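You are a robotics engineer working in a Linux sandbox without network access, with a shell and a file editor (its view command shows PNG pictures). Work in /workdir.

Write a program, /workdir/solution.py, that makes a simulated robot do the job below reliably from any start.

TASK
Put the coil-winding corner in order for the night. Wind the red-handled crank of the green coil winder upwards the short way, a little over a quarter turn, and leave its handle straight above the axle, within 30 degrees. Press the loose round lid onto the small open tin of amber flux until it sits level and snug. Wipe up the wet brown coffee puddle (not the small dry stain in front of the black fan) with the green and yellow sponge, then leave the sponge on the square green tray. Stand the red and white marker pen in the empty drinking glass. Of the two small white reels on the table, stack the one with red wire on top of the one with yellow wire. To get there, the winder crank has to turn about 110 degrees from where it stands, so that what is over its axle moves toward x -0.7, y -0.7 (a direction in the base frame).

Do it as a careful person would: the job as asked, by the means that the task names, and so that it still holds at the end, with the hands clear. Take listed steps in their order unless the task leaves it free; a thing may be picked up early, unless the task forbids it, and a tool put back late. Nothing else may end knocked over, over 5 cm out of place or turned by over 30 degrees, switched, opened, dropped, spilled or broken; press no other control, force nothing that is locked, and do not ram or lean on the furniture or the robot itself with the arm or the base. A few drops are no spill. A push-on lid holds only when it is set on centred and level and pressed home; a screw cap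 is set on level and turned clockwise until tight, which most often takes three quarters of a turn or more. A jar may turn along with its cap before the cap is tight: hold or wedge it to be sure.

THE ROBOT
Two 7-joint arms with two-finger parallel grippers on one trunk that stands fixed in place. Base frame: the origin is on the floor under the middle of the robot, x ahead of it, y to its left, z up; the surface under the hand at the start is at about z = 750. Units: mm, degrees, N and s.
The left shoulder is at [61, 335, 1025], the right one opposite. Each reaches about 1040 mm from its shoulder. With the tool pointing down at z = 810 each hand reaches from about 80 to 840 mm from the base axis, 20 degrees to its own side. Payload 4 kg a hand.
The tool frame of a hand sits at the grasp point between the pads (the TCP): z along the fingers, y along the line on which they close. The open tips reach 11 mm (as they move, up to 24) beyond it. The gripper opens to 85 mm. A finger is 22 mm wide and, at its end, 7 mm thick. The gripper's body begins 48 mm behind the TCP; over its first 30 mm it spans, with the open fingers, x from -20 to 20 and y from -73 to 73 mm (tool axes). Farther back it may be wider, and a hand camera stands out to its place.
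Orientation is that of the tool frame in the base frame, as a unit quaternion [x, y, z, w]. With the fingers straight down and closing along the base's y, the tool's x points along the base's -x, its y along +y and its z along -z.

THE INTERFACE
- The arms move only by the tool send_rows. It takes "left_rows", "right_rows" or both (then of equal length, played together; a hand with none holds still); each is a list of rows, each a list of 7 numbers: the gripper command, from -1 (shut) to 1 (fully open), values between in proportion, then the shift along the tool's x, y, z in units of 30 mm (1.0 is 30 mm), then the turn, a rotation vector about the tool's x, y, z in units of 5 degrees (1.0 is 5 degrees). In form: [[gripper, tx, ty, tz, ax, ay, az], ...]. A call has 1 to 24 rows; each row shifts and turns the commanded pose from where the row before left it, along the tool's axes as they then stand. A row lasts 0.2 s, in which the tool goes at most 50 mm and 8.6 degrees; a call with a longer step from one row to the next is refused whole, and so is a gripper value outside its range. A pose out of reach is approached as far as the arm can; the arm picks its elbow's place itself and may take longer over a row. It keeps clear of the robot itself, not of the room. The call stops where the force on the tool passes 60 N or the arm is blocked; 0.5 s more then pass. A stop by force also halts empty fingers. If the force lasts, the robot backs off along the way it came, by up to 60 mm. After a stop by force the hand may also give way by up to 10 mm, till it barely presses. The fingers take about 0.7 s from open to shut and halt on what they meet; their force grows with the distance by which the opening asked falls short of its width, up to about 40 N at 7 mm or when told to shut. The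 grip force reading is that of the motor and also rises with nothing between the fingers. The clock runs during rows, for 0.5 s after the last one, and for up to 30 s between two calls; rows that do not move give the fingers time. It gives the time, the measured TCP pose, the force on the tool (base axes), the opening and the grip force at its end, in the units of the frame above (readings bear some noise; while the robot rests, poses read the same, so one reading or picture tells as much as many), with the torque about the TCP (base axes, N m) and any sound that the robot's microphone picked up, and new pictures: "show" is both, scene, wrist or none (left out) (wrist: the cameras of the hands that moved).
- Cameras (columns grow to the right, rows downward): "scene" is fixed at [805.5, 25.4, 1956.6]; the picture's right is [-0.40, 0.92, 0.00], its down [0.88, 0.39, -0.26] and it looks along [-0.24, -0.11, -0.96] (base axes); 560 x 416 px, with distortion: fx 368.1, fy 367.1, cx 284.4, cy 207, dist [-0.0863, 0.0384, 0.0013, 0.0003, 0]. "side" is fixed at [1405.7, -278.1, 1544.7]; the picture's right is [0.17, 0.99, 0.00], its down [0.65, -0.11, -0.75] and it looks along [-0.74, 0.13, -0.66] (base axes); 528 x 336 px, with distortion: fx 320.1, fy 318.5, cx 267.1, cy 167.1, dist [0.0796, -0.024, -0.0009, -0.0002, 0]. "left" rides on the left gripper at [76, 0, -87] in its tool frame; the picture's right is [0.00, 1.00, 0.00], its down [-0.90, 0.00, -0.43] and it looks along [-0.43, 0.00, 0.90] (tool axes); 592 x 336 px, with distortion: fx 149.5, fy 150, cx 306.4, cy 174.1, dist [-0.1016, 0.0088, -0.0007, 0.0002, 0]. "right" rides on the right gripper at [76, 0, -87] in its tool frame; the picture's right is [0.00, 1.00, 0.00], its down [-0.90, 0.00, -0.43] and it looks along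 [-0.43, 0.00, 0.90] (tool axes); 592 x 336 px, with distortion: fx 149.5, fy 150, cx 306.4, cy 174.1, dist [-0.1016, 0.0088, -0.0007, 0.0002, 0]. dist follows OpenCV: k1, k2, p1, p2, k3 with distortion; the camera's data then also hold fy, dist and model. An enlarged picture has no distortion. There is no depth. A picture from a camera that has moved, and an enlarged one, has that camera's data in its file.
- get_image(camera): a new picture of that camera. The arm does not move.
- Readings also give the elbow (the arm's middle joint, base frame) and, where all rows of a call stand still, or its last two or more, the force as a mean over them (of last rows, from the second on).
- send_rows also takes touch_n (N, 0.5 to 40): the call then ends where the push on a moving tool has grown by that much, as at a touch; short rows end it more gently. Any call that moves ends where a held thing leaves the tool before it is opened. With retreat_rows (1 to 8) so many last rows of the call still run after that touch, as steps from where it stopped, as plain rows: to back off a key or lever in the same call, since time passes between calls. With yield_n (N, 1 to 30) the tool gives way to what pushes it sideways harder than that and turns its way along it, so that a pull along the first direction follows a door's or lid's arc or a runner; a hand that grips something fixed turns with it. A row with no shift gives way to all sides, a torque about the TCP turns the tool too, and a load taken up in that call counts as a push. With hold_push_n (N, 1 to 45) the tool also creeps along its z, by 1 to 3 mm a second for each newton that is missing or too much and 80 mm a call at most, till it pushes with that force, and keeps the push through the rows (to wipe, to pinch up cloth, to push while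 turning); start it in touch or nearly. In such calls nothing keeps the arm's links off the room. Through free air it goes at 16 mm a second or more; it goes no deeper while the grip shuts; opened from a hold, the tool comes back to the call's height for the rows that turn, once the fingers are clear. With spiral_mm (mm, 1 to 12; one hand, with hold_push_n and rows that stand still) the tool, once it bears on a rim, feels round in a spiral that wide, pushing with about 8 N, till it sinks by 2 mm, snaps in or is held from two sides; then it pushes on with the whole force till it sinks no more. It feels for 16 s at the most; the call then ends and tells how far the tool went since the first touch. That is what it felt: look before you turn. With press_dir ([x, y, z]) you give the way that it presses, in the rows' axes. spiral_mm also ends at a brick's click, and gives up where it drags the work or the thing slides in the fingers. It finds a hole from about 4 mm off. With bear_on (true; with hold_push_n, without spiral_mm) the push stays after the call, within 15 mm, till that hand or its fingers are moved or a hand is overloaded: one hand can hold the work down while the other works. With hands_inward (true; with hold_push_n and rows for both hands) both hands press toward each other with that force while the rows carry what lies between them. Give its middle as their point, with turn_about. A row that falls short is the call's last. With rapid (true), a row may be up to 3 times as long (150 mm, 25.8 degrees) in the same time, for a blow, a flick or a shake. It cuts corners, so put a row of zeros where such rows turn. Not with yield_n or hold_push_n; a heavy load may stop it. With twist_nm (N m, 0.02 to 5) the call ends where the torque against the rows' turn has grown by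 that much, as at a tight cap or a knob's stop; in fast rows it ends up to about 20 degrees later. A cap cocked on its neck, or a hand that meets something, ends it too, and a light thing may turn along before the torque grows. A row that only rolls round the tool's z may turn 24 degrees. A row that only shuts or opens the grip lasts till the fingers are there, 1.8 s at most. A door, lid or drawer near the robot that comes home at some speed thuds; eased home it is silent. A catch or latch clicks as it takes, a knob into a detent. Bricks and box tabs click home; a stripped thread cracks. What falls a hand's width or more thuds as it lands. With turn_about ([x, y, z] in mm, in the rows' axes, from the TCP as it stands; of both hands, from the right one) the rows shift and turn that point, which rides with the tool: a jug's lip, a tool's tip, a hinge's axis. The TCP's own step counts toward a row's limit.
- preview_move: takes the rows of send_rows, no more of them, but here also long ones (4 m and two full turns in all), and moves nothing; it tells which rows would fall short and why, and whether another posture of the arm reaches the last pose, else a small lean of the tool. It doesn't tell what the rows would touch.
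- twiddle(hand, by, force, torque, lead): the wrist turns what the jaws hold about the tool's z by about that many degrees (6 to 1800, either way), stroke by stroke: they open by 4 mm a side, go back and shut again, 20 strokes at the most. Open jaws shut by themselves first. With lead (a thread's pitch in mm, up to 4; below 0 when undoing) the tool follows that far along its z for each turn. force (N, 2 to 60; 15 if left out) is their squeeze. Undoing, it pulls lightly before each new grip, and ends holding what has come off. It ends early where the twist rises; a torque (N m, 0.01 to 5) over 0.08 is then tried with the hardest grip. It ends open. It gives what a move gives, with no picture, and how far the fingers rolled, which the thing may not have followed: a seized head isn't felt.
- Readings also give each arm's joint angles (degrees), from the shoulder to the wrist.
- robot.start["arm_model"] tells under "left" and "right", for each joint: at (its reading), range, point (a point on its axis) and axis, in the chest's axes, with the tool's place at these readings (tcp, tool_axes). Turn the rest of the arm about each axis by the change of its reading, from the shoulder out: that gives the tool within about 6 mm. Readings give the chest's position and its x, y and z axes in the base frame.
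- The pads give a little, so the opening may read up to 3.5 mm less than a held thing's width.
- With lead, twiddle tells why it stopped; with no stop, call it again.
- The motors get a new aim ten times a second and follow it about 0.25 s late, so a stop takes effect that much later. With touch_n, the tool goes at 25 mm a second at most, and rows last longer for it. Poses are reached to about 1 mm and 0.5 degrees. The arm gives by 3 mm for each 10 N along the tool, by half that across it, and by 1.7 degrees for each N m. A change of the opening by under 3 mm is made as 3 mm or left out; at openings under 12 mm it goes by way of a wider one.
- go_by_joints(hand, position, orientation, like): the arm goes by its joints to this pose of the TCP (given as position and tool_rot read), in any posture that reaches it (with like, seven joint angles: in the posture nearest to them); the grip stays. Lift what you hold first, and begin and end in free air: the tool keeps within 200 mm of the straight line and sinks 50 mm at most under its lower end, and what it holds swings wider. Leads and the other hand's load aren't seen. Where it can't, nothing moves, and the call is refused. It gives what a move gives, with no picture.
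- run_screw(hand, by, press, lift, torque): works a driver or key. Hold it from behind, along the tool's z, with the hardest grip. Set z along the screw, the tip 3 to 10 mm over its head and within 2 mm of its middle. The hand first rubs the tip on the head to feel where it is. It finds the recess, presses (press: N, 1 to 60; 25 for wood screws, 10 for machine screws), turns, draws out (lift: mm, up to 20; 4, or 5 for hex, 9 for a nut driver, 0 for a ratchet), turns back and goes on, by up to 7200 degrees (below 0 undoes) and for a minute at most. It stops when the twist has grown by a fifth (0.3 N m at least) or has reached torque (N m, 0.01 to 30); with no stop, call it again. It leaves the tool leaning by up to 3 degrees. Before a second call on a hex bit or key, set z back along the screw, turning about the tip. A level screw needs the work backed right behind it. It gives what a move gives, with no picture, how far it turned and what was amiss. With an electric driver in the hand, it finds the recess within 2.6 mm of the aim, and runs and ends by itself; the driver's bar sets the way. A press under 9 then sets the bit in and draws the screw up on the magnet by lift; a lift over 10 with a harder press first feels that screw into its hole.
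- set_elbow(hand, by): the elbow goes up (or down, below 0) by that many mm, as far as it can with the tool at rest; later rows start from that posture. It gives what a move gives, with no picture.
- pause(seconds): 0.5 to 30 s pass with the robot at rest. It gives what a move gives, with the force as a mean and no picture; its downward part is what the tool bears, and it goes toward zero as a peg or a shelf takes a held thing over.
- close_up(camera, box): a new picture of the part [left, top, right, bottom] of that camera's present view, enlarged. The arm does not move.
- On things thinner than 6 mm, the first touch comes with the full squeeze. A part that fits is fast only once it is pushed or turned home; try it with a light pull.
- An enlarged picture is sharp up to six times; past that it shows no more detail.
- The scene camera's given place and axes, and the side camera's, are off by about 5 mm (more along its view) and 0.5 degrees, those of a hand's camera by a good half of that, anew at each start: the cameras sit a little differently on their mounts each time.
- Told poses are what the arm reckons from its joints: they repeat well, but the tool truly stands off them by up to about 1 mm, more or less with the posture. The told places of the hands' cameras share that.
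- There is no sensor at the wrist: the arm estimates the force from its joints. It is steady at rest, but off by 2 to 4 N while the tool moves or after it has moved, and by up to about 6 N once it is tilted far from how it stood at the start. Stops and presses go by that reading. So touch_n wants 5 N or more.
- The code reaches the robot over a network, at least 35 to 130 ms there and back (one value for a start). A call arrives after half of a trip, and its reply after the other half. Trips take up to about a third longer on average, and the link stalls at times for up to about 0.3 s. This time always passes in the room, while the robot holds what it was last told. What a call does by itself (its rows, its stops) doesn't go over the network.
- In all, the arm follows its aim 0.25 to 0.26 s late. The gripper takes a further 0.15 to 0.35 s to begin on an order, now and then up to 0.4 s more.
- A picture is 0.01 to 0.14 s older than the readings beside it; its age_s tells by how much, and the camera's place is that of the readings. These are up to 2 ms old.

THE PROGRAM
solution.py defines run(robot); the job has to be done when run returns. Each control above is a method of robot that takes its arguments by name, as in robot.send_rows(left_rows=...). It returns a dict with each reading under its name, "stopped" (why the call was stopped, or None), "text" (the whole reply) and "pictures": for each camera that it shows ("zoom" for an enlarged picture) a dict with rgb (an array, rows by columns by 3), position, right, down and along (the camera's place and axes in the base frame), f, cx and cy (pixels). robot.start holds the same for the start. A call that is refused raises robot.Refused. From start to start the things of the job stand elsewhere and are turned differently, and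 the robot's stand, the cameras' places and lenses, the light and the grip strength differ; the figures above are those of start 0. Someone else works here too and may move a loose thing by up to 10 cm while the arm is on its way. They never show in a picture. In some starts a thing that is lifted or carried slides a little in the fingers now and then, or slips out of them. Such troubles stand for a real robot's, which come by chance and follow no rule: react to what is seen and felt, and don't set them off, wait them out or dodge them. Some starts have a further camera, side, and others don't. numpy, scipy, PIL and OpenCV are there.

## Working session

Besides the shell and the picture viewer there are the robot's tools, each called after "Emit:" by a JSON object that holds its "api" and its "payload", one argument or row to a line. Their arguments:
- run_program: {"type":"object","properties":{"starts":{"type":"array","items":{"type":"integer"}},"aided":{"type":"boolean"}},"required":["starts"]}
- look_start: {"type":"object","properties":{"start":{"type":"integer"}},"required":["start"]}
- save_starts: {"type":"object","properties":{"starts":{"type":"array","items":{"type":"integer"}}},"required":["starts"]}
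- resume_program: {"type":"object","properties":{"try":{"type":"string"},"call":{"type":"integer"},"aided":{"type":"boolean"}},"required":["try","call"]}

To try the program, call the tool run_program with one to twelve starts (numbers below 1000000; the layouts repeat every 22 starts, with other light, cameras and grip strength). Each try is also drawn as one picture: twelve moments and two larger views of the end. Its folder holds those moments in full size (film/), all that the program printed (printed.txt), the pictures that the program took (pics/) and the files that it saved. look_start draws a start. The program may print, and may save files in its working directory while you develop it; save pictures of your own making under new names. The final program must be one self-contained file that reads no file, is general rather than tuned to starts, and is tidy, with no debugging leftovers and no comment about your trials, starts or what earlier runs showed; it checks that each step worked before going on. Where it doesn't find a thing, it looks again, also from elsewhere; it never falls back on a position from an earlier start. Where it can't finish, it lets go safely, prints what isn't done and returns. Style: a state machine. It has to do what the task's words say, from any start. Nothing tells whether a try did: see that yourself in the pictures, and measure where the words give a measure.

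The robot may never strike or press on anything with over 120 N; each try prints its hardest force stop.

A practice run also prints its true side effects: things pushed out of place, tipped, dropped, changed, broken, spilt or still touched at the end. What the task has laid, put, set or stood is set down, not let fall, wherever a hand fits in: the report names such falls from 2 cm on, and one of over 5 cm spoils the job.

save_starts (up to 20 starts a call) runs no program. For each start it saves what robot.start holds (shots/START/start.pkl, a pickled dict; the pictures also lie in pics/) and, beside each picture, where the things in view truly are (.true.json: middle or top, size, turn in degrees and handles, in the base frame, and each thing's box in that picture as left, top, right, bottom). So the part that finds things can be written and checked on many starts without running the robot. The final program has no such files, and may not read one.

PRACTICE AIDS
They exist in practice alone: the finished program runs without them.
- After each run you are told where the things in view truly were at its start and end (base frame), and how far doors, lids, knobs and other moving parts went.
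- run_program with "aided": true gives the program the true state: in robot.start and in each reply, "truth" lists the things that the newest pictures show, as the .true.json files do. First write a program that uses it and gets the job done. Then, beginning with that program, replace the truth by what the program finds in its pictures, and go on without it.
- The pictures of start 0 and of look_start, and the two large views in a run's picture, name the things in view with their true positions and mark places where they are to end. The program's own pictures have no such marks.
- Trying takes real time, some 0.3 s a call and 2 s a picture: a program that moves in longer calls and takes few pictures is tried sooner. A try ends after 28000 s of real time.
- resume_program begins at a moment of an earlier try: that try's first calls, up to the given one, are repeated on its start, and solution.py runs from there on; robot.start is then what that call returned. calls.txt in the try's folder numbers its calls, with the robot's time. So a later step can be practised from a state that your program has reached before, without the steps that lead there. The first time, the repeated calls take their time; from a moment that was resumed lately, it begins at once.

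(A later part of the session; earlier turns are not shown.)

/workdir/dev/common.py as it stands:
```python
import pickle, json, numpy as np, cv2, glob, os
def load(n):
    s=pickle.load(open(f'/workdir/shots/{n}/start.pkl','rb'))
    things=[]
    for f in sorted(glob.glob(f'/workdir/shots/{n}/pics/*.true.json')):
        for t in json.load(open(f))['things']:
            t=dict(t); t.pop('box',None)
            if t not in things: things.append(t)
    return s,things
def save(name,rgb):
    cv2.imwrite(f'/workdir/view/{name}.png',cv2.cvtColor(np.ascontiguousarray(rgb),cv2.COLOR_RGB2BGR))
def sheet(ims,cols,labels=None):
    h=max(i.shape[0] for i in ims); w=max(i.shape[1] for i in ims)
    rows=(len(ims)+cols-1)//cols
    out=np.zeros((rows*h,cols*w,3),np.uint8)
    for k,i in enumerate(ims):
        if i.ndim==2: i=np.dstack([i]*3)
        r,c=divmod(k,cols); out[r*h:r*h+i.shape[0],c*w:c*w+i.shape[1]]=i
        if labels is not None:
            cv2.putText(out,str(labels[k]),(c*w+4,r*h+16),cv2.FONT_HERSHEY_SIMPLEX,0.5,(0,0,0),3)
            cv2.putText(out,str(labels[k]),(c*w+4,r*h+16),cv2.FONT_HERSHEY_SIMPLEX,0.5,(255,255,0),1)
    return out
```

```bash
cd /workdir; cat src/30_things.py src/40_plans.py
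```

```text
# ---------------------------------------------------------------- the things and the room between them

Solid = namedtuple("Solid", "centre R half round")
Grip = namedtuple("Grip", "pose cost")


def block(low, high):
    low, high = np.array(low, float), np.array(high, float)
    return Solid((low + high) / 2, np.eye(3), (high - low) / 2, False)


def drum(centre, radius, length, axis=2):
    return Solid(np.array(centre, float), np.roll(np.eye(3), axis + 1, 0), np.array([radius, radius, length / 2]), True)


def rod(start, end, radius):
    """A drum from one point to another, and a little beyond both."""
    R = Rotation.align_vectors([end - start], [UP])[0].as_matrix()
    return Solid((start + end) / 2, R, np.array([radius, radius, (np.linalg.norm(end - start) + radius) / 2]), True)


def solid_at(pose, solid):
    return solid._replace(centre=pose.p + pose.R @ solid.centre, R=pose.R @ solid.R)


def solid_distance(solid, points):
    local = np.abs((points - solid.centre) @ solid.R)
    if solid.round:
        over = np.stack([np.hypot(local[..., 0], local[..., 1]), local[..., 2]], -1) - solid.half[1:]
    else:
        over = local - solid.half
    return np.linalg.norm(np.maximum(over, 0), axis=-1) + np.minimum(over.max(-1), 0)


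def hidden_by(solids, eye, points, margin=0.0):
    """Which points these solids, grown by a margin, hide from an eye."""
    hidden = np.zeros(points.shape[:-1], bool)
    for solid in solids:
        start, way, half = (points - solid.centre) @ solid.R, (eye - points) @ solid.R + 1e-9, solid.half + margin
        low, high = (-half - start) / way, (half - start) / way
        enter, leave = np.minimum(low, high).max(-1), np.maximum(low, high).min(-1)
        if solid.round:
            a, b, c = ((u * v)[..., :2].sum(-1) for u, v in ((way, way), (way, start), (start, start)))
            root = np.sqrt(np.maximum(b * b - a * (c - half[0] ** 2), 0))
            enter, leave = np.maximum(enter, (-b - root) / a), np.minimum(leave, (-b + root) / a)
        hidden |= np.maximum(enter, 0) < np.minimum(leave, 1)
    return hidden


def solid_points(solid):
    """Points on the edges of a solid, at most some 20 mm apart."""
    x, y, z = (np.linspace(-half, half, int(half / 10) + 2) for half in solid.half)
    if solid.round:
        ring = solid.half[0] * level(np.linspace(0, 360, int(solid.half[0] / 3) + 4, endpoint=False))
        local = (ring + z[:, None, None] * UP).reshape(-1, 3)
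    else:
        local = np.stack(np.meshgrid(x, y, z), -1).reshape(-1, 3)
        local = local[(np.abs(local) > solid.half - 0.01).sum(1) >= 2]
    return solid.centre + local @ solid.R.T


def grip_at(point, R, width, past, cost):
    """The tool's pose when the fingers, shut to `width`, reach `past` mm beyond `point`."""
    return Grip(Pose(np.array(point) + R[:, 2] * (past - fingertip(width)), R), cost)


def low_grip(point, R, width, lowest, cost):
    """A grip that reaches as far past `point` as keeps the fingers' lowest corner at the height `lowest`."""
    droop = 11 * abs(R[2, 0]) + (width / 2 + 9) * abs(R[2, 1])
    return grip_at(point, R, width, (point[2] - droop - lowest) / -R[2, 2], cost)


@dataclass
class Kind:
    """A thing's shape, in a frame at the middle of its foot, and how it is held."""
    solids: list
    width: float = 0.0
    opening: float = 0.0
    squeeze: float = 0.0
    release: float = 0.0
    alike: tuple = tuple(range(0, 360, 15))
    grips: tuple = ()
    sag: float = 0.0

    @cached_property
    def height(self):
        return self.points[:, 2].max()

    @cached_property
    def middle(self):
        return (self.points.min(0) + self.points.max(0)) / 2

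    @cached_property
    def points(self):
        return np.vstack([solid_points(solid) for solid in self.solids])

    def held_at(self, width, force):
        return self.width - 9 < width < self.width + 6 and force > 2


AXLE_HEIGHT, CRANK_RADIUS, HANDLE_OUT, CRANK_AT_FIRST = 95.0, 53.0, 70.0, 110.0
GLASS_FLOOR, TRAY_FLOOR, PEN_LENGTH, PEN_RADIUS = 12.0, 2.0, 135.0, 9.0

REEL = Kind([drum((0, 0, 18), 29, 36)], 58, 72, 44, 72, tuple(range(0, 360, 10)), tuple(
    grip_at((0, 0, 35), attitude(0, pitch), 58, past, (pitch / 35) ** 2 + (24 - past) / 14)
    for pitch in range(-70, 51, 10) for past in (24, 11) if past == 24 or abs(pitch) >= 30))
KINDS = {
    # The winder's frame lies under its axle: x along the base plate, y along the axle toward the crank.
    "winder": Kind([block((-45, -40, 0), (150, 40, 11)), block((-29, -26, 0), (39, 26, 127)),
                    drum((0, -49, AXLE_HEIGHT), 28, 4, 1), drum((0, -93, AXLE_HEIGHT), 28, 4, 1),
                    drum((0, -31, AXLE_HEIGHT), 10, 146, 1),
                    drum((120, -75, 62), 31, 58, 1), drum((120, -70, 62), 11, 88, 1),
                    block((110, -40, 0), (130, -30, 72)), drum((60, -70, 97), 5, 120, 0)], alike=(0,)),
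    "lid": Kind([drum((0, 0, 4.5), 29, 9)], 58, 74, 44, 74, grips=tuple(
        low_grip((0, 0, 6), attitude(0, pitch), 58, 1.2, (pitch / 8) ** 2) for pitch in (0, 8, -8, 16, -16))),
    "tin": Kind([drum((0, 0, 11), 27, 22)]),
    "sponge": Kind([block((-45, -30, 0), (45, 30, 32))], 46, 80, 44, 72, (0, 180), tuple(
        low_grip((x, 0, 22), attitude(0, pitch), 46, 11, (pitch / 18) ** 2 + (x / 12) ** 2)
        for pitch in (0, 12, -12, 24, -24) for x in (0, -16, 16)), sag=6.0),
    "tray": Kind([block((-50, -50, 0), (50, 50, 20))], alike=(0, 90, 180, 270)),
    # The pen is held near its -x end, so that its +x end goes into the glass.
    "pen": Kind([drum((0, 0, PEN_RADIUS), PEN_RADIUS, PEN_LENGTH, 0)], 17, 36, 0, 50, (0, 180), tuple(
        low_grip((-44, 0, PEN_RADIUS), attitude(yaw, pitch, roll), 17, 1.2, (pitch / 45) ** 2 + (roll / 7) ** 2)
        for yaw in (0, 180) for pitch in range(-45, 46, 15) for roll in (0, 7, -7, 14, -14, 20, -20))),
    "glass": Kind([drum((0, 0, 46), 40, 92)]),
    "red reel": REEL,
    "yellow reel": REEL,
}
REELS = ("red reel", "yellow reel")
UPRIGHT, ON_ITS_SIDE = Pose(np.zeros(3), np.eye(3)), Pose(np.array([0.0, 18.0, 29.0]), turn(0, 90.0))
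HOMES = {"lid": "tin", "sponge": "tray", "pen": "glass", "red reel": "yellow reel"}
# A thing is well placed if its middle is this near its home's axis and between these heights, and it leans no more.
Limits = namedtuple("Limits", "off low high lean")
LIMITS = {"lid": Limits(9, 14, 33, 14), "sponge": Limits(20, 10, 28, 12), "pen": Limits(32, 55, 100, 45),
          "red reel": Limits(9, 46, 62, 9)}


def middle_of(name, pose):
    return pose.p + pose.R @ KINDS[name].middle


def handle_place(crank):
    """The middle of the crank's handle in the winder's frame; `crank` is its angle from straight up toward +x."""
    angle = np.radians(crank)
    return np.array([CRANK_RADIUS * np.sin(angle), HANDLE_OUT, AXLE_HEIGHT + CRANK_RADIUS * np.cos(angle)])


def crank_angle(winder, handle):
    x, _, z = (handle - winder.p) @ winder.R
    return np.degrees(np.arctan2(x, z - AXLE_HEIGHT))


def crank_solids(crank):
    about_axle = Pose(AXLE_HEIGHT * UP, turn(1, crank))
    return [solid_at(about_axle, block((-8, 33, -8), (8, 41, CRANK_RADIUS + 8))),
            drum(handle_place(crank), 9, 58, 1)]


class Room:
    """What the hands have to keep clear of: some solids, the clutter on the bench, and the table."""

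    def __init__(self, solids, clutter):
        self.solids, self.clutter = solids, clutter

    def distance(self, points):
        nearest = self.clutter.distance(points)
        low, high = points.reshape(-1, 3).min(0), points.reshape(-1, 3).max(0)
        for solid in self.solids:
            if np.linalg.norm(solid.centre - np.clip(solid.centre, low, high)) < np.linalg.norm(solid.half) + 80:
                nearest = np.minimum(nearest, solid_distance(solid, points))
        return nearest

    def hand_gap(self, poses, opening):
        """For each tool pose, the smallest gap around the hand. Only the pads may come close to the table."""
        balls = hand_balls(opening)
        points = placed(poses, balls[:, :3])
        gaps = self.distance(points)
        heights = points[..., 2] - TABLE
        heights[..., :PAD_BALLS][heights[..., :PAD_BALLS] > balls[:PAD_BALLS, 3] - 1] = np.inf
        gaps = np.minimum(gaps, heights)
        return (gaps - balls[:, 3]).min(-1)

    def load_gap(self, poses, load):
        return self.distance(placed(chained(poses, load.pose), KINDS[load.name].points)).min(-1)

    def travel_gap(self, poses, opening, load):
        """The smallest gap around hand and load, the table included."""
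        gaps = np.minimum(self.hand_gap(poses, opening), poses.p[..., 2] - 18 - TABLE)
        if load:
            lowest = placed(chained(poses, load.pose), KINDS[load.name].points)[..., 2].min(-1)
            gaps = np.minimum(gaps, np.minimum(self.load_gap(poses, load), lowest + 5 - TABLE))
        return gaps


class Whereabouts(dict):
    def __missing__(self, name):
        raise Setback(f"the {name} has not been found")


class Bench:
    """What is known about where the things are. A thing that is held or lost has no pose."""

    def __init__(self, shoulders):
        self.poses = Whereabouts()
        self.last_seen = {}
        self.crank = CRANK_AT_FIRST
        self.wet = np.zeros((0, 3))
        self.clutter = Clutter()
        self.arm_bases = [drum(at_height(shoulder, 900), 60, 360) for shoulder in shoulders]

    def forget(self, name):
        self.last_seen[name] = middle_of(name, self.poses.pop(name))

    def is_over_home(self, name):
        return (name in self.poses and HOMES.get(name) in self.poses
                and apart(middle_of(name, self.poses[name]), self.poses[HOMES[name]].p) < 42)

    def is_home(self, name):
        if not self.is_over_home(name):
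            return False
        pose, limits = self.poses[name], LIMITS[name]
        middle = middle_of(name, pose)
        lean = np.degrees(np.arccos(min(abs(pose.R[2, 0 if name == "pen" else 2]), 1.0)))
        return (apart(middle, self.poses[HOMES[name]].p) < limits.off and limits.low < middle[2] - TABLE < limits.high
                and lean < limits.lean)

    def solids(self, name):
        own = KINDS[name].solids + (crank_solids(self.crank) if name == "winder" else [])
        return [solid_at(self.poses[name], solid) for solid in own]

    def landmarks(self, name):
        """The points of a thing that a camera should see."""
        if name == "winder":
            return solid_points(self.solids(name)[-1])
        points = placed(self.poses[name], KINDS[name].points)
        return points[points[:, 2] > points[:, 2].max() - 8]

    def room(self, *without):
        solids = [solid for name in self.poses if name not in without for solid in self.solids(name)]
        return Room(solids + self.arm_bases, self.clutter)


# ---------------------------------------------------------------- plans

@dataclass
class Visit:
    """A working pose, with the ways (offsets from it, outward) for the empty and for the loaded hand."""
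    hand: Hand
    goal: Pose
    load: Load
    empty_way: np.ndarray
    loaded_way: np.ndarray
    posture: np.ndarray
    cost: float

    def way_out(self, loaded):
        return [shifted(self.goal, offset) for offset in (self.loaded_way if loaded else self.empty_way)]

    def way_in(self, loaded):
        return self.way_out(loaded)[::-1] + [self.goal]

    def short_of_goal(self, loaded, by):
        """The way in, ending this far before the goal or at its last corner."""
        *way, corner, _ = self.way_in(loaded)
        last_leg = corner.p - self.goal.p
        return way + [corner, shifted(self.goal, last_leg * min(1.0, by / np.linalg.norm(last_leg)))]


def tightness(gap):
    """The cost of a gap: none if it is wide, and rising steeply as it closes."""
    return np.where(gap > -1, (np.maximum(20 - gap, 0) / 11) ** 2 + np.maximum(5 - gap, 0) * 1.5, np.inf)


def filled_in(way, step=14.0):
    corners = np.vstack([np.zeros(3), way])
    return np.vstack([np.linspace(a, b, int(np.linalg.norm(b - a) / step) + 2) for a, b in zip(corners, corners[1:])])


def ways_out(R, rise, loaded, sideways):
    """Ways to leave a working pose, with their costs. Open fingers can only slide along the thing between them."""
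    ways = [([rise * UP], 0.0 if loaded else 0.3)]
    if not loaded or sideways:
        ways.append(([-rise * R[:, 2]], 0.3 if loaded else 0.0))
    if sideways:
        along_pads = heading(R[:, 1]) + 90
        for angle in (range(0, 360, 45) if loaded else (0, 180)):
            for length in (62, 105):
                out = length * level(along_pads + angle) + 7 * UP
                ways.append(([7 * UP, out, out + (rise - 7) * UP], length / 80))
    return [(np.array(way), cost) for way, cost in ways]


class Stop:
    """A place where a thing is taken or left: the poses that it may have there, and what is in the way."""

    def __init__(self, name, poses, hand_room, load_room, rise, sideways=False, opening=None):
        self.name, self.kind, self.poses = name, KINDS[name], poses
        self.hand_room, self.load_room = hand_room, load_room
        self.rise, self.sideways = rise, sideways
        self.opening = opening or self.kind.opening

    def rough_costs(self, hand, grip):
        """The tool poses for this grip, with costs that leave out the ways in and out."""
        goals = chained(self.poses, grip)
        costs = hand.linkage.best_postures([goals])[1]
        fit = np.isfinite(costs)
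        if fit.any():
            costs[fit] += tightness(self.hand_room.hand_gap(among(goals, fit), self.opening))
        return goals, costs

    def best_visit(self, hand, grip, start=None):
        goals, costs = self.rough_costs(hand, grip)
        best = None
        for i in costs.argsort():
            if not costs[i] < (best.cost if best else np.inf):
                break
            visit = self.visit(hand, among(goals, i), Load(self.name, inverted(grip)), start)
            if np.isfinite(visit.cost) and (best is None or visit.cost < best.cost):
                best = visit
        return best

    def visit(self, hand, goal, load, start):
        empty_way, empty_cost = self.best_way(hand, goal, None)
        loaded_way, loaded_cost = self.best_way(hand, goal, load)
        stations = [stacked([shifted(goal, offset)]) for offset in (empty_way[-1], 0, loaded_way[-1])]
        (posture,), (strain,) = hand.linkage.best_postures(stations)
        cost = strain + empty_cost + loaded_cost / 2 + hand.effort(posture, start)
        return Visit(hand, goal, load, empty_way, loaded_way, posture, cost)

    def corrected(self, visit, load):
        """The same visit, after a small change in where the thing lies or in how it is held."""
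        goals = chained(self.poses, inverted(load.pose))
        nearest = np.einsum("nij,ij->n", goals.R, visit.goal.R).argmax()
        return replace(visit, goal=among(goals, nearest), load=load)

    def best_way(self, hand, goal, load):
        ways = ways_out(goal.R, self.rise if load else 90.0, bool(load), self.sideways)
        ends = stacked([shifted(goal, way[-1]) for way, _ in ways])
        costs = hand.linkage.best_postures([ends])[1] / 4
        for i, (way, cost) in enumerate(ways):
            if np.isfinite(costs[i]):
                poses = Pose(goal.p + filled_in([*way, way[-1] + 90 * UP]), goal.R)
                gap = self.hand_room.hand_gap(poses, self.kind.width if load else self.opening).min()
                if load:
                    # A load may stand close to its neighbours, as long as its way leads away from them.
                    gaps, gone = self.load_room.load_gap(poses, load), np.linalg.norm(poses.p - goal.p, axis=1)
                    gap = min(gap, (gaps + np.maximum(8 - gaps[0] - 0.1 * gone, 0)).min())
                costs[i] += cost + tightness(gap)
        return ways[costs.argmin()][0], costs.min()


def plan_transfer(hands, source, target, on_the_way=()):
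    """Chooses the hand and the grip that suit both ends, and the stops between. Returns the visit that takes the thing."""
    options = []
    for hand in hands:
        for grip in source.kind.grips:
            bound = grip.cost + source.rough_costs(hand, grip.pose)[1].min()
            if np.isfinite(bound):
                extra = sum(min(stop.rough_costs(hand, grip.pose)[1].min(), 15.0) for stop in on_the_way)
                options.append((bound + extra + target.rough_costs(hand, grip.pose)[1].min(), hand, grip, extra))
    best, best_cost = None, np.inf
    for bound, hand, grip, extra in sorted(options, key=lambda option: option[0]):
        if not bound < best_cost:
            break
        take = source.best_visit(hand, grip.pose)
        leave = take and target.best_visit(hand, grip.pose, take.posture)
        if leave:
            cost = grip.cost + extra + take.cost + leave.cost
            if cost < best_cost:
                best, best_cost = take, cost
    return best


def turned_alike(name, pose):
    """All poses in which the thing would lie there just the same."""
    turns = turn(2, np.array(KINDS[name].alike, float))
    return Pose(np.tile(pose.p, (len(turns), 1)), pose.R @ turns)


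def source_stop(bench, name):
    room = bench.room(name)
    return Stop(name, turned_alike(name, bench.poses[name]), room, room, 24.0, sideways=True)


def home_poses(bench, name):
    """The poses in which the job wants this thing."""
    home = HOMES[name]
    on_home = Pose((TRAY_FLOOR if name == "sponge" else KINDS[home].height) * UP, np.eye(3))
    if name == "pen":
        on_home = Pose(np.array([-PEN_RADIUS, 0, GLASS_FLOOR + PEN_LENGTH / 2]), turn(1, 90.0))
    return chained(turned_alike(home, bench.poses[home]), on_home)


def home_stop(bench, name):
    poses, load_room = home_poses(bench, name), bench.room(name, HOMES[name])
    if name == "sponge":
        return Stop(name, poses, load_room, load_room, 45.0, opening=KINDS[name].release)
    if name == "pen":
        return Stop(name, poses, bench.room(name), load_room, 105.0, opening=KINDS[name].release)
    return Stop(name, poses, load_room, load_room, 22.0, sideways=name == "red reel")


def wiping_stops(bench):
    """The sponge on the far and on the near side of the wet places."""
    room, turns = bench.room("sponge"), turn(2, np.arange(0.0, 360.0, 30.0))
    rim = bench.wet[[bench.wet[:, 0].argmin(), bench.wet[:, 0].argmax()]] if len(bench.wet) else []
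    return [Stop("sponge", Pose(np.tile(place, (len(turns), 1)), turns), room, room, 24.0, opening=46.0) for place in rim]


def free_stop(bench, name, near, rest):
    """Places for setting a thing down for a while: well clear of all else, and between things that stand on the table."""
    room = bench.room(name)
    known = np.array([pose.p for pose in bench.poses.values()] + [bench.last_seen[name]] * 2)
    spots = np.array([at_height(a + k * (b - a), TABLE) for a, b in combinations(known, 2) for k in (0, 0.3, 0.5, 0.7, 1)])
    reach = np.hypot(*KINDS[name].points[:, :2].T).max()
    gaps = np.min([room.distance(spots + z * UP) for z in (15, 60, 110)], 0) - reach
    if len(bench.wet):
        gaps = np.minimum(gaps, np.linalg.norm(spots[:, None] - bench.wet, axis=-1).min(1) - reach)
    costs = np.maximum(45 - gaps, 0) / 10 + np.linalg.norm(spots - near, axis=1) / 200
    turns = turn(2, np.arange(0.0, 360.0, 30.0))
    poses = stacked([chained(Pose(spot, R), rest) for spot in spots[costs.argsort()[:6]] for R in turns])
    return Stop(name, poses, room, room, 30.0)


def handle_grip(bench, grip, crank):
    """The tool's pose when it holds the crank's handle at this angle; the hand keeps its attitude all the way."""
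    return chained(bench.poses["winder"], shifted(grip, handle_place(crank)))


def crank_arc(bench, grip, step):
    """The way to the top, and a little beyond it, as the handle lags behind the fingers."""
    angles = np.linspace(bench.crank, -4.0 * np.sign(bench.crank), int(abs(bench.crank) / step) + 2)
    return [handle_grip(bench, grip, angle) for angle in angles]


CRANK_OPENING = 45.0


def plan_crank(hands, bench):
    """Chooses the hand and its grip on the handle. Returns them with the posture to arrive in, or None."""
    room = Room(bench.room("winder").solids + [solid_at(bench.poses["winder"], s) for s in KINDS["winder"].solids],
                bench.clutter)
    options = []
    for yaw, pitch, roll in product((-90, 90), (0, 12, -12, 24, -24), range(-45, 46, 15)):
        R = turn(1, roll) @ attitude(yaw, pitch)
        grip = grip_at((0, 4, 0), R, 18, 11, (pitch / 15) ** 2 + (roll / 25) ** 2 + (yaw > 0))
        arc = crank_arc(bench, grip.pose, 25.0)
        way = [drawn_back(arc[0], 90)] + arc + [drawn_back(arc[-1], 70)]
        cost = grip.cost + tightness(room.hand_gap(stacked(way), CRANK_OPENING).min())
        for hand in hands:
            (posture,), (strain,) = hand.linkage.best_postures([stacked([pose]) for pose in way])
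            options.append((cost + strain + hand.effort(posture), hand, grip.pose, posture))
    cost, *plan = min(options, key=lambda option: option[0])
    return plan if np.isfinite(cost) else None


Stroke = namedtuple("Stroke", "start end posture missed")


def plan_stroke(hand, bench, wet):
    """The straight stroke of the held sponge, across its length, that best passes over the wet places, or None."""
    room, grip = bench.room("sponge"), inverted(hand.load.pose)
    middle = at_height(wet.mean(0), TABLE)
    across = np.arange(-120.0, 121.0, 8.0)
    best, best_worth = None, -np.inf
    for R in turn(2, np.arange(0.0, 360.0, 15.0)):
        x, y, _ = ((wet - middle) @ R).T
        if not np.isfinite(hand.easiest(stacked([chained(Pose(middle, R), grip)]))[1][0]):
            continue
        for lane in np.arange(-50.0, 51.0, 10.0):
            under = np.clip((45 - np.abs(x - lane)) / 12, 0, 1)
            if not under.any():
                continue
            spots = across[(across > y[under > 0].min() - 42) & (across < y[under > 0].max() + 42)]
            poses = chained(Pose(middle + lane * R[:, 0] + spots[:, None] * R[:, 1], R), grip)
            free = room.travel_gap(shifted(poses, 20 * UP), hand.width, None) > 8
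            runs, count = ndimage.label(free & (room.load_gap(poses, hand.load) > 7))
            for run in (np.flatnonzero(runs == k + 1) for k in range(count)):
                rubbed = np.minimum(spots[run[-1]], y + 30) - np.maximum(spots[run[0]], y - 30)
                wiped = under * np.clip(rubbed / 40, 0, 1)
                worth = 10 * wiped.mean() + 0.02 * np.min(45 - np.abs(x - lane)).clip(0, 25)
                if wiped.max() > 0.2 and worth > best_worth:
                    ends = [Pose(poses.p[i], poses.R) for i in (run[0], run[-1])]
                    stations = [stacked([pose]) for pose in (shifted(ends[0], 60 * UP), *ends)]
                    (posture,), (strain,) = hand.linkage.best_postures(stations)
                    worth -= 0.3 * strain + 0.6 * hand.effort(posture)
                    if worth > best_worth:
                        best, best_worth = Stroke(*ends, posture, wet[wiped < 0.8]), worth
    return best


CAMERA_MOUNT = np.array([76.0, 0.0, -87.0])
# Where a thing that is looked at may be, in the tool frame.
VIEW_SPOTS = np.array([(x, y, z) for z in (55, 90, 130, 180, 240)
                       for x, y in ((0, 0), (35, 0), (70, 0), (100, 0), (-40, 0), (-40, 110), (-40, -110))], float)
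Vantage = namedtuple("Vantage", "hand pose posture")


def plan_hover(hands, bench, place):
    """The easiest way for one of these hands to be at a place, pointing down, or None."""
    poses = Pose(np.tile(place, (24, 1)), attitude(np.arange(0.0, 360.0, 15.0)))
    best, best_cost = None, np.inf
    for hand in hands:
        postures, costs = hand.easiest(poses)
        costs += tightness(bench.room().travel_gap(poses, hand.width, hand.load))
        if costs.min() < best_cost:
            best, best_cost = Vantage(hand, among(poses, costs.argmin()), postures[costs.argmin()]), costs.min()
    return best


def hidden_by_balls(balls, eye, points):
    """Which points these balls (x, y, z, radius) hide from an eye."""
    length = np.linalg.norm(points - eye, axis=-1, keepdims=True)
    rays, centres = (points - eye) / length, balls[:, :3] - eye
    along = rays @ centres.T
    nearest = np.clip(along, 0, length)
    return ((centres ** 2).sum(1) + nearest * (nearest - 2 * along) < balls[:, 3] ** 2).any(-1)


def hidden_by_hand(eye, points, opening, load):
    """Which points (tool frame) the fingers, or what they hold, hide from the hand's camera at `eye`."""
    balls = hand_balls(opening) + [0, 0, 0, 1]
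    held = [solid_at(load.pose, solid) for solid in KINDS[load.name].solids] if load else []
    return hidden_by_balls(balls[balls[:, 2] > -80], eye, points) | hidden_by(held, eye, points, 2.0)


def plan_view(hands, bench, name, points, attitudes=None, least_slant=0.0):
    """A pose from which a hand's camera has a close and free view of these points of a thing, not too aslant."""
    if attitudes is None:
        attitudes = np.array([attitude(yaw, pitch) for pitch in (0, 20, -20, 40) for yaw in range(0, 360, 30)])
    options = []
    for hand in hands:
        carried = [hand.load.name] if hand.load else []
        room, blinds = bench.room(*carried), bench.room(name, *carried).solids
        for spot in VIEW_SPOTS:
            poses = Pose(points.mean(0) - attitudes @ spot, attitudes)
            postures, costs = hand.easiest(poses)
            costs += (spot[2] / 35 if hand.load else abs(spot[2] - 90) / 80) + np.hypot(*spot[:2]) / 100 + 3 * (1 + attitudes[:, 2, 2])
            slant = np.degrees(np.arccos((attitudes @ (CAMERA_MOUNT - spot))[:, 2] / np.linalg.norm(CAMERA_MOUNT - spot)))
            costs += np.abs(slant - slant.clip(least_slant, 48.0)) / 5
            options += [(costs[i], hand, among(poses, i), postures[i], room, blinds) for i in np.flatnonzero(np.isfinite(costs))]
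    best, best_cost = None, np.inf
    for cost, hand, pose, posture, room, blinds in sorted(options, key=lambda option: option[0]):
        if cost >= best_cost:
            break
        way_down = shifted(pose, np.arange(0.0, 150.0, 15.0)[:, None] * UP)
        cost += tightness(room.travel_gap(way_down, hand.width, hand.load).min() - (5 if hand.load else 15))
        hidden = hidden_by_hand(CAMERA_MOUNT, (points - pose.p) @ pose.R, hand.width, hand.load)
        cost += 12 * np.mean(hidden | hidden_by(blinds, pose.p + pose.R @ CAMERA_MOUNT, points))
        if cost < best_cost:
            best, best_cost = Vantage(hand, pose, posture), cost
    if best is None:
        raise Setback(f"no camera gets a view of the {name}")
    return best
```

```bash
cd /workdir; cat dev/hooks.py; cat dev/lg.sh; cat dev/cl.py; bash dev/lg.sh 016 | grep -A25 -E "start(103|100|93)" | cut -c1-200 | head -90
```

```text
# ---- logging hooks (development only; the truth is only compared against, never used)
import sys, pickle, time
sys.path.insert(0, '/workdir/dev')
import truth as _T
_C = __import__('types').SimpleNamespace(**globals())
_S = __import__('types').SimpleNamespace(k=0, truth=[], pic=None, job=None, t0=time.time())
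_NM = {'lid': 'flux tin lid', 'pen': 'marker pen', 'red reel': 'wire reel', 'yellow reel': 'wire reel', 'sponge': 'sponge', 'tin': 'flux tin', 'tray': 'pin tray', 'glass': 'rinsing glass'}
def log(*a): print(*a, file=open('log.txt', 'a'))
def _r(v, d=1): return np.round(np.asarray(v, float), d).tolist()
def _err(name, pose, R=np.eye(3)):
    if pose is None: return ''
    if name == 'winder':
        ts = [t for t in _S.truth if t['name'] == 'winder crank']
        return ts and f"e{_r((pose.p - ts[0]['pivot'])[:2])} crank {_S.job.bench.crank:.0f}/{180 - ts[0]['now']:.0f}" or ''
    c = middle_of(name, pose); ts = [t for t in _S.truth if t['name'] == _NM[name]]
    if not ts: return ''
    t = min(ts, key=lambda t: np.linalg.norm(t['centre'] - c))
    return f"e{_r((c - t['centre']) @ R)}" + (f" tilt{t['tilt']}" if t.get('tilt') else '')
def _m(m): return f'w{m.worth:.2f} o{m.outline:.2f} c{m.colour:.2f} s{m.share:.2f}'
def _dump(tag, view, **k):
    if view is None: return
    _S.k += 1; j = _S.job
    pickle.dump(dict(tones=view.tones.astype(np.float16), camera=tuple(view.camera), focal=view.focal, centre=view.centre, truth=_S.truth,
        poses={n: tuple(p) for n, p in j.bench.poses.items()}, crank=j.bench.crank, side=j.hand.side,
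        hands={h.side: dict(pose=tuple(h.pose), width=h.width, load=h.load and (h.load.name, tuple(h.load.pose)), mount=tuple(j.eyes.cameras[h].mount)) for h in j.hands}, **k),
        open(f'y{_S.k:03d}_{tag}.pkl', 'wb'))
    return _S.k
def _wrap(cls, name):
    def deco(f):
        old = getattr(cls, name); setattr(cls, name, lambda self, *a, **k: f(old, self, *a, **k))
    return deco
@_wrap(Job, 'run')
def _(old, self):
    _S.job = self; old(self); log(f'END t={self.link.readings["t"]:.0f} real={time.time() - _S.t0:.0f} cpu={time.process_time():.0f}', [c.words for c in CHORES if not self.is_done(c)])
_print = print
def print(*a, **k):
    _print(*a, **k)
    if 'file' not in k: log('  >>', *a)
@_wrap(Link, 'call')
def _(old, self, control, **k):
    r = old(self, control, **k)
    if control == 'close_up': _S.truth = (_S.truth if _S.pic == 'open' else []) + (r.get('truth') or []); _S.pic = _S.pic and 'open'
    heard = [l for l in r['text'].split('\n') if 'heard' in l]
    if heard or (r.get('stopped') and 'as much as was asked' not in r['stopped']): log('   !', r.get('t'), heard, (r.get('stopped') or '')[:90])
    return r
@_wrap(Camera, 'view')
def _(old, self, *a):
    _S.pic = 'new'; v = _S.view = old(self, *a); _S.pic = None; return v
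@_wrap(Camera, 'calibrate')
def _(old, self):
    p = self.mount.p; old(self); log('calib', self.name, _r(self.mount.p - p))
@_wrap(Camera, 'align')
def _(old, self, seen, true):
    p = self.mount; old(self, seen, true); log('align', len(seen), _r(self.mount.p - p.p), round(angle_between(p.R, self.mount.R), 2))
@_wrap(Eyes, 'close_look')
def _(old, self, name, pose, camera, *a):
    m = old(self, name, pose, camera, *a); k = _dump(name.replace(' ', ''), _S.view, name=name, start=tuple(pose), cam=camera.name, match=m.pose and tuple(m.pose))
    log(f'  {k} {"look" if self.aligned else "far"} {name} {camera.name[0]} {_m(m)}', _err(name, m.pose), '' if is_good(name, m) or m.share <= IN_SIGHT else 'BAD'); return m
@_wrap(Eyes, 'look_for')
def _(old, self, name, camera, view, *a):
    r = old(self, name, camera, view, *a)
    if self.aligned and (not is_sure(name, r) or name in self.bench.last_seen or camera.hand): log('  search', name, camera.name, r.pose and _m(r), r.pose and _r(r.pose.p, 0), _err(name, r.pose), _dump('search', view, name=name, cam=camera.name))
    return r
@_wrap(Eyes, 'is_still_there')
def _(old, self, name, view):
    r = old(self, name, view)
    if not r: log('  not still there:', name, _m(_S.fit))
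    return r
@_wrap(Eyes, 'survey')
def _(old, self):
    first = not self.aligned; old(self); r = self.doubtful; b = self.bench
    log(f'[{self.hands[0].link.readings["t"]:.0f}] survey missing', self.missing(), 'doubts', r, 'wet', len(b.wet), 'redness', _r(list(self.redness.values()), 2))
    if first: pickle.dump(dict(heights=b.clutter.heights.astype(np.uint8), poses={n: tuple(p) for n, p in b.poses.items()}, wet=b.wet), open('first.pkl', 'wb'))
    return r
_fit = fit
def fit(*a, **k):
    _S.fit = _fit(*a, **k); _S.fits = getattr(_S, 'fits', [])[-9:] + [_S.fit]; return _S.fit
@_wrap(Eyes, 'look_in_hand')
def _(old, self, hand):
    was = hand.load; _S.fits = []; old(self, hand); n = was.name; d = chained(hand.load.pose, inverted(was.pose))
    k = _dump(n.replace(' ', '') + '_held', _S.view, name=n, start=tuple(was.pose), cam=hand.side)
    log(f'  {k} held {n} {_m(_S.fits[0])}', f'multi {max(m.worth for m in _S.fits[1:]):.2f}' if _S.fits[1:] else '', 'by', _r(middle_of(n, hand.load.pose) - middle_of(n, was.pose)),
        f'{Rotation.from_matrix(d.R).as_rotvec(degrees=True)[1]:.0f}deg', _err(n, chained(hand.pose, hand.load.pose), hand.pose.R))
@_wrap(Eyes, 'note_wet_places')
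def _(old, self, camera, *a):
    old(self, camera, *a); log('  wet', camera.name, len(self.bench.wet), _dump('wet', _S.view, cam=camera.name, wet=self.bench.wet) if not a else '')
@_wrap(Eyes, 'tell_reels_apart')
def _(old, self):
    log('  redness', _r(list(self.redness.values()), 2)); return old(self)
@_wrap(Hand, 'change_posture')
def _(old, self, *a):
    t = self.link.readings['t']; old(self, *a); log(f'  swing {self.side} {self.link.readings["t"] - t:.0f}s', self.load and 'LOADED' or '')
@_wrap(Hand, 'rise')
def _(old, self, *a):
    log(f'  swing-rise {self.side}', self.load and 'LOADED' or ''); old(self, *a)
@_wrap(Job, 'choose')
def _(old, self):
    r = old(self); log(f'[{self.link.readings["t"]:.0f}] {r.name}'); return r
@_wrap(Job, 'lower')
def _(old, self, visit, *a, **k):
    old(self, visit, *a, **k); log('  lowered', visit.load.name, round(self.hand.pose.p[2] - visit.goal.p[2], 1), self.link.heard)
@_wrap(Job, 'press_lid')
def _(old, self):
    log('  PRESS'); return old(self)
@_wrap(Job, 'approach')
def _(old, self, name, *a):
    v = old(self, name, *a); R = v.goal.R
    log(f'  grip {name} {v.hand.side} p{-np.degrees(np.arcsin(R[2, 0])):.0f} r{np.degrees(np.arcsin(R[2, 1])):.0f} cost{v.cost:.1f} gap{self.bench.room(name).hand_gap(v.goal, KINDS[name].opening):.0f}'); return v
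#!/bin/bash
# the notable lines of the logs of a run
for d in /workdir/runs/$1*; do echo "== $(basename $d)"; grep -E "BAD|>>|!|END|search|not still|multi|PRESS|swing|lowered|missing \['|align|redness \[[^]]*\]$" $d/log.txt | grep -v "far " | grep -vE "^\[[0-9]+\] survey missing \[\]|heard: snap" | cut -c1-150 | tr '\n' '|' | sed 's/  */ /g'; echo; done
"""clutter map of a run: cl.py RUN_startS"""
from yv import *
def clutter_im(run):
    F=pickle.load(open(f'/workdir/runs/{run}/first.pkl','rb')); h=F['heights']
    im=cv2.applyColorMap((h.astype(float)*255/190).astype(np.uint8),cv2.COLORMAP_VIRIDIS)[::-1,::-1]; im=cv2.resize(im,None,fx=2.4,fy=2.4,interpolation=0)
    for n,(p,R) in F['poses'].items():
        u=(int((1250-p[1])/5*2.4),int((1080-p[0])/5*2.4)); cv2.circle(im,u,13,(0,0,255),1); cv2.putText(im,n[:4],(u[0]-14,u[1]-15),0,.4,(255,255,255))
    return im[...,::-1].copy(),F
if __name__=='__main__': save('z',np.vstack([clutter_im(r)[0] for r in sys.argv[1:]]))
== 016_start100
align 8 [1.8, 1.3, -3.1] 0.68| search yellow reel scene None None 9|[7] survey missing ['yellow reel'] doubts [] wet 1082 redness [0.0, 0.0]| search yellow reel left w0.45 o0.36 c0.64 s0.89 [839.0, 47
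== 016_start103
align 6 [-1.1, -1.6, -1.5] 0.36| search tray scene w0.63 o0.45 c0.99 s0.52 [323.0, -638.0, 750.0] e[-1.8, 0.1, -0.0] 10| search lid scene w0.51 o0.33 c0.88 s1.00 [987.0, -409.0, 750.0] 11| >> TAKE_LID
== 016_start51
align 4 [3.1, 0.6, 8.7] 0.8| lowered lid -4.9 | lowered sponge -4.9 snap| lowered pen 0.4 snap| redness [-0.33, 0.3]| lowered red reel -0.8 snap|END t=303 real=748 cpu=74 []|
== 016_start71
align 7 [0.7, 0.3, 1.5] 0.48| search lid scene w0.45 o0.17 c1.00 s1.00 [628.0, -952.0, 750.0] e[318.9, -451.8, 0.5] 10| 11 look lid r w0.34 o0.17 c0.67 s1.00 BAD| search lid right None None 12| >> CON
== 016_start81
align 4 [-2.3, -3.0, 10.4] 0.7| search winder scene None None 8| search sponge scene None None 9| search tin scene None None 10|[7] survey missing ['winder', 'sponge', 'tin'] doubts [] wet 855 redness
== 016_start83
align 7 [-2.1, -0.7, 5.0] 1.15| lowered lid -4.1 snap| lowered sponge -3.7 snap| lowered pen 1.6 snap| redness [-0.2, 0.22]| lowered red reel -0.1 snap|END t=294 real=749 cpu=78 []|
== 016_start84
align 7 [-1.8, 0.2, 0.2] 0.4| lowered lid -5.2 snap| lowered sponge -4.4 snap| lowered pen -0.3 snap| redness [0.16, -0.33]| lowered red reel -0.9 snap|END t=277 real=727 cpu=62 []|
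== 016_start85
align 5 [-1.5, 3.0, -3.9] 0.61| lowered lid -4.0 | lowered sponge -4.2 snap| lowered pen 1.3 snap| redness [0.34, -0.43]| 38 look red reel r w0.04 o0.03 c0.06 s0.99 e[-64.8, 61.3, -0.0] BAD| search re
== 016_start86
align 6 [-0.7, -1.1, -6.7] 0.47| lowered lid -5.5 snap| lowered sponge -2.9 snap| lowered pen 1.3 snap| redness [0.25, -0.29]| 38 look red reel l w0.06 o0.07 c0.05 s1.00 e[48.4, -68.3, 0.0] BAD| searc
== 016_start87
align 5 [-0.8, 2.0, 0.3] 0.46| lowered lid -5.0 snap| lowered sponge -4.3 snap| lowered pen 1.0 snap| redness [0.24, -0.38]| lowered red reel 0.3 snap|END t=312 real=790 cpu=77 []|
== 016_start93
align 7 [1.0, 1.9, -0.1] 0.71| search tin scene w0.79 o0.68 c1.00 s0.55 [436.0, -500.0, 750.0] e[-1.3, -0.4, 0.0] 10| search yellow reel scene w0.43 o0.37 c0.54 s1.00 [797.0, -57.0, 750.0] e[294.6, 16
== 016_start96
align 5 [4.4, 1.2, 8.8] 0.56| lowered lid -5.1 snap| lowered sponge -2.0 snap| lowered pen 1.2 snap| redness [0.2, -0.28]| lowered red reel -0.2 snap|END t=279 real=672 cpu=58 []|
```

```bash
cd /workdir; cut -c1-170 runs/016_start103/log.txt | head -60; cd dev; python3 cl.py 016_start103
```

```text
calib left [-3.3, -4.2, 3.9]
calib right [1.1, 1.0, 1.7]
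  1 far winder r w0.52 o0.43 c0.69 s1.00 e[-2.5, 0.3] crank 110/110 
  2 far tray r w0.84 o0.76 c1.00 s1.00 e[-1.2, 0.2, 0.0] 
  3 far sponge r w0.71 o0.57 c1.00 s1.00 e[-1.8, 0.6, 0.0] 
  4 far tin r w0.96 o0.94 c1.00 s1.00 e[-0.9, 0.7, 0.0] 
  5 far lid r w0.50 o0.25 c1.00 s1.00  
  6 far pen r w0.85 o0.78 c0.98 s1.00 e[-2.2, 0.8, -0.0] 
  7 far glass r w0.76 o0.76 c0.76 s1.00 e[0.7, -0.4, 0.0] 
  8 far red reel r w0.87 o0.89 c0.82 s1.00 e[-1.7, 0.5, 0.0] 
  9 far yellow reel r w0.00 o0.00 c0.00 s0.00  
align 6 [-1.1, -1.6, -1.5] 0.36
  search tray scene w0.63 o0.45 c0.99 s0.52 [323.0, -638.0, 750.0] e[-1.8, 0.1, -0.0] 10
  search lid scene w0.51 o0.33 c0.88 s1.00 [987.0, -409.0, 750.0]  11
  wet scene 809 
[7] survey missing [] doubts ['tray', 'lid'] wet 809 redness [0.07, 0.0]
  12 look lid r w0.59 o0.42 c0.92 s1.00  
  13 look tray r w0.88 o0.84 c0.96 s1.00 e[0.7, -1.0, -0.0] 
[57] TURN_CRANK
  14 look winder r w0.56 o0.36 c0.95 s0.95 e[0.6, -0.9] crank 110/110 
  15 look winder r w0.72 o0.65 c0.84 s0.79 e[0.6, 1.4] crank 2/1 
[88] TAKE_LID
  16 look lid r w0.56 o0.40 c0.88 s1.00  
  17 look tin r w0.99 o0.99 c1.00 s1.00 e[1.5, -0.2, 0.0] 
  >> TAKE_LID: no hand can get at the lid
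  wet scene 821 
[101] survey missing [] doubts [] wet 821 redness [0.07, 0.0]
[101] TAKE_LID
  18 look lid r w0.53 o0.36 c0.87 s1.00  
  19 look tin r w0.98 o0.99 c0.97 s1.00 e[0.9, -0.9, 0.0] 
  >> TAKE_LID: no hand can get at the lid
  wet scene 822 
[118] survey missing [] doubts [] wet 822 redness [0.07, 0.0]
[118] TAKE_LID
  20 look lid r w0.51 o0.36 c0.83 s1.00  
  21 look tin r w0.99 o0.99 c0.98 s1.00 e[1.1, -0.6, 0.0] 
  >> TAKE_LID: no hand can get at the lid
  wet scene 818 
[133] survey missing [] doubts [] wet 818 redness [0.07, 0.0]
[133] TAKE_LID
  22 look lid r w0.54 o0.38 c0.87 s1.00  
  23 look tin r w0.98 o0.98 c0.97 s1.00 e[1.4, -0.5, 0.0] 
  >> TAKE_LID: no hand can get at the lid
  wet scene 822 
[149] survey missing [] doubts [] wet 822 redness [0.07, 0.0]
[149] TAKE_LID
  24 look lid r w0.56 o0.40 c0.88 s1.00  
  25 look tin r w0.99 o0.98 c1.00 s1.00 e[1.3, -0.6, 0.0] 
  >> TAKE_LID: no hand can get at the lid
  wet scene 814 
[166] survey missing [] doubts [] wet 814 redness [0.07, 0.0]
[166] TAKE_LID
  26 look lid r w0.55 o0.39 c0.88 s1.00  
  27 look tin r w0.96 o0.97 c0.93 s1.00 e[1.3, -0.6, 0.0] 
  >> TAKE_LID: no hand can get at the lid
  wet scene 819 
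[181] survey missing [] doubts [] wet 819 redness [0.07, 0.0]
[181] TAKE_LID
  28 look lid r w0.55 o0.39 c0.88 s1.00  
  29 look tin r w0.99 o0.99 c1.00 s1.00 e[1.2, -0.5, 0.0] 
```

View /workdir/view/z.png

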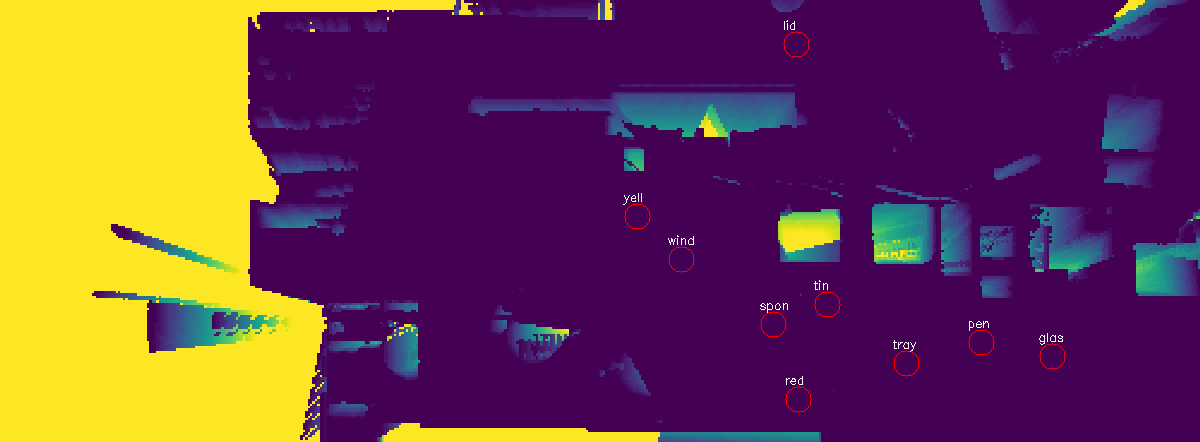

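```bash
cd /workdir/dev; python3 yv.py 450 016_start103/11,12,5; cat ../src/48_looks.py; ls ../runs/016_start103 | head -5; ls ../runs/016_start103/film ../runs/016_start103/pics | head -30
```

```text
def disc(radius, z):
    return drum((0, 0, z), radius, 0)


def pad_look(opening):
    """The two finger pads, in the tool frame."""
    tip = fingertip(opening)
    return [Part(block((-10, y, tip - 37), (11.4, y + 6.5, tip))) for y in (-opening / 2 - 6.5, opening / 2)]


REEL_LOOK = [Part(drum((0, 0, 1.2), 29, 2.4)), Part(drum((0, 0, 34.8), 29, 2.4)), Part(drum((0, 0, 18), 22.5, 31), "red or yellow"),
             Part(disc(29, 36.05), "blank", False), Part(disc(29, -0.05), "blank", False)]
WIRE = (22.7 * level(np.arange(0.0, 360.0, 8.0)) + np.arange(5.0, 32.0, 2.0)[:, None, None] * UP).reshape(-1, 3)
# How the things look, in the frames of KINDS. Those that others may be mistaken for come first.
LOOKS = {
    "winder": [Part(block((-45, -40, 0), (150, 40, 10)), "olive"), Part(block((-26, -23, 10), (36, 23, 122)), "olive"),
               Part(drum((0, -49, AXLE_HEIGHT), 27.5, 3, 1), "black"), Part(drum((0, -93, AXLE_HEIGHT), 27.5, 3, 1), "black"),
               Part(drum((120, -75, 62), 30, 56, 1), None, False)],
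    "tray": [Part(block((-50, -50, 0), (50, 50, 2)), "green", False)] + [
        Part(solid_at(Pose(np.zeros(3), turn(2, yaw)), block((48, -50, 0), (50, 50, 20))), "green") for yaw in (0, 90, 180, 270)],
    "sponge": [Part(block((-46.5, -31.5, 0), (46.5, 31.5, 32)), "green or yellow")],
    "tin": [Part(drum((0, 0, 11), 27, 22)), Part(disc(25.2, 22.05)), Part(disc(18, 22.05), "amber", False)],
    "lid": [Part(drum((0, 0, 4.3), 28.6, 8.6)), Part(disc(24.1, 9)), Part(disc(16, 9), "printed", False)],
    "pen": [Part(drum((0, 0, PEN_RADIUS), 8.4, PEN_LENGTH, 0))] + [
        Part(drum((x, 0, PEN_RADIUS), 8.4, length, 0), colour, False)
        for x, length, colour in ((-64, 7, "red"), (-38, 42, "red or white"), (0, 30, "white"), (38, 42, "red or white"), (64, 7, "red"))],
    "glass": [Part(disc(39.6, 92)), Part(disc(37.8, 92))],
    "red reel": REEL_LOOK,
    "yellow reel": REEL_LOOK,
}
# The fingers pinch the sponge's sides in, so only its ends keep their shape.
HELD_LOOKS = LOOKS | {"sponge": [Part(block((-46.5, -23, 0), (46.5, 23, 32)), "green or yellow", False)] + [
    Part(block((x, -21, z), (x, 21, z))) for x in (-46.5, 46.5) for z in (0, 24, 32)]}


def resting_poses(name):
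    """The ways in which a thing may rest on the table, with its middle over the origin."""
    step = 9 if name in ("winder", "pen") else 15
    poses = [Pose(np.zeros(3), turn(2, yaw)) for yaw in range(0, 360 // len(KINDS[name].alike), step)]
    if name in REELS:
        poses += [chained(Pose(np.zeros(3), turn(2, yaw)), ON_ITS_SIDE) for yaw in range(0, 180, 15)]
    return poses


def search(view, name, spots, allowed, in_sight):
    """The best match for a thing on the table, at the allowed spots of a grid."""
    parts, candidates = LOOKS[name], []
    allowed = allowed & view.shows(spots)
    if not allowed.any():
        return NO_MATCH
    view = view.around(spots[allowed][:, None] + 110 * AXES)
    pixel_size = view.pixel_size(spots[allowed].mean(0))
    for rest in resting_poses(name):
        sketch = Sketch(parts, rest, 3000 * UP).thinned(50)
        likely = allowed.copy()
        for colour in dict(sketch.faces):
            middles = [placed(rest, points).mean(0) for other, points in sketch.faces if other == colour]
            shown = np.max([view.read(view.colour(colour, pixel_size), spots + middle) for middle in middles], 0)
            likely &= ndimage.maximum_filter(shown, 3) > 0.5
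        places = spots[likely]
        if len(places):
            outline, colour = sketch.scores(view, shifted(rest, places), 4.5)
            worth = outline + colour
            for _ in range(4):
                best = worth.argmax()
                candidates.append((worth[best], places[best], rest))
                worth[np.linalg.norm(places - places[best], axis=1) < 35] = -1.0
    matches, tried = [NO_MATCH], []
    for _, place, rest in sorted(candidates, key=lambda candidate: -candidate[0]):
        if len(tried) < 7 and not any(apart(place, other) < 30 and rest.p[2] == height for other, height in tried):
            tried.append((place, rest.p[2]))
            matches.append(fit(view, parts, shifted(rest, place), (10, 10, 0, 0, 0, 12), in_sight))
    return max(matches, key=lambda match: match.worth * (match.share > 0.4))


def find_puddle(view, spots, allowed):
    """The spots of a grid that lie in the largest smooth patch of coffee, if it is large enough for a puddle."""
    patches, count = ndimage.label(allowed & (view.read(view.colour("coffee"), spots) > 0.5))
    sizes = np.bincount(patches.ravel()) * np.linalg.norm(spots[0, 1] - spots[0, 0]) ** 2
    tones, best, best_worth = view.read(view.tones, spots), spots[:0, 0], 0.0
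    for patch in np.flatnonzero(sizes[1:] > 2400) + 1:
        inside = patches == patch
        _, blue, brightness = tones[ndimage.binary_fill_holes(inside)].T
        worth = sizes[patch] / (0.05 + np.ptp(np.percentile(brightness, [15, 70])))
        if np.median(blue) < -0.33 and worth > best_worth:
            best, best_worth = spots[inside], worth
    return best


def redness(view, pose, in_sight):
    """The share of a reel's wire that shows red, less the share that shows yellow."""
    points = placed(pose, WIRE)
    seen = in_sight(points) & ~hidden_by([solid_at(pose, part.solid) for part in REEL_LOOK], view.camera.p, points)
    return np.mean(seen * (view.read(view.colour("red"), points[None]) - view.read(view.colour("yellow"), points[None])))


def handle_look(crank):
    return [Part(drum(handle_place(crank), 8.8, 57, 1), "red")]


def find_crank(view, winder, expected):
    """The angle at which the view shows the crank's handle, or None."""
    angles = np.arange(-180.0, 180.0, 1.5)
    poses = chained(winder, Pose(np.array([handle_place(angle) for angle in angles]) - handle_place(expected), np.eye(3)))
    outline, colour = Sketch(handle_look(expected), winder, view.camera.p).scores(view, poses, 1.2)
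    worth = (outline + colour) / 2
    best = (worth - np.abs(wrap(angles - expected)) / 600).argmax()
    return angles[best] if worth[best] > 0.45 else None
calls.txt
film
film.png
first.pkl
log.txt
../runs/016_start103/film:
00_0s.png
01_43s.png
02_71s.png
03_93s.png
04_111s.png
05_133s.png
06_166s.png
07_202s.png
08_238s.png
09_283s.png
10_354s.png
11_399s.png

../runs/016_start103/pics:
000_left.json
000_left.png
000_right.json
000_right.png
000_scene.json
000_scene.png
000_side.json
000_side.png
001_zoom.json
001_zoom.png
002_zoom.json
002_zoom.png
003_zoom.json
003_zoom.png
004_zoom.json
```

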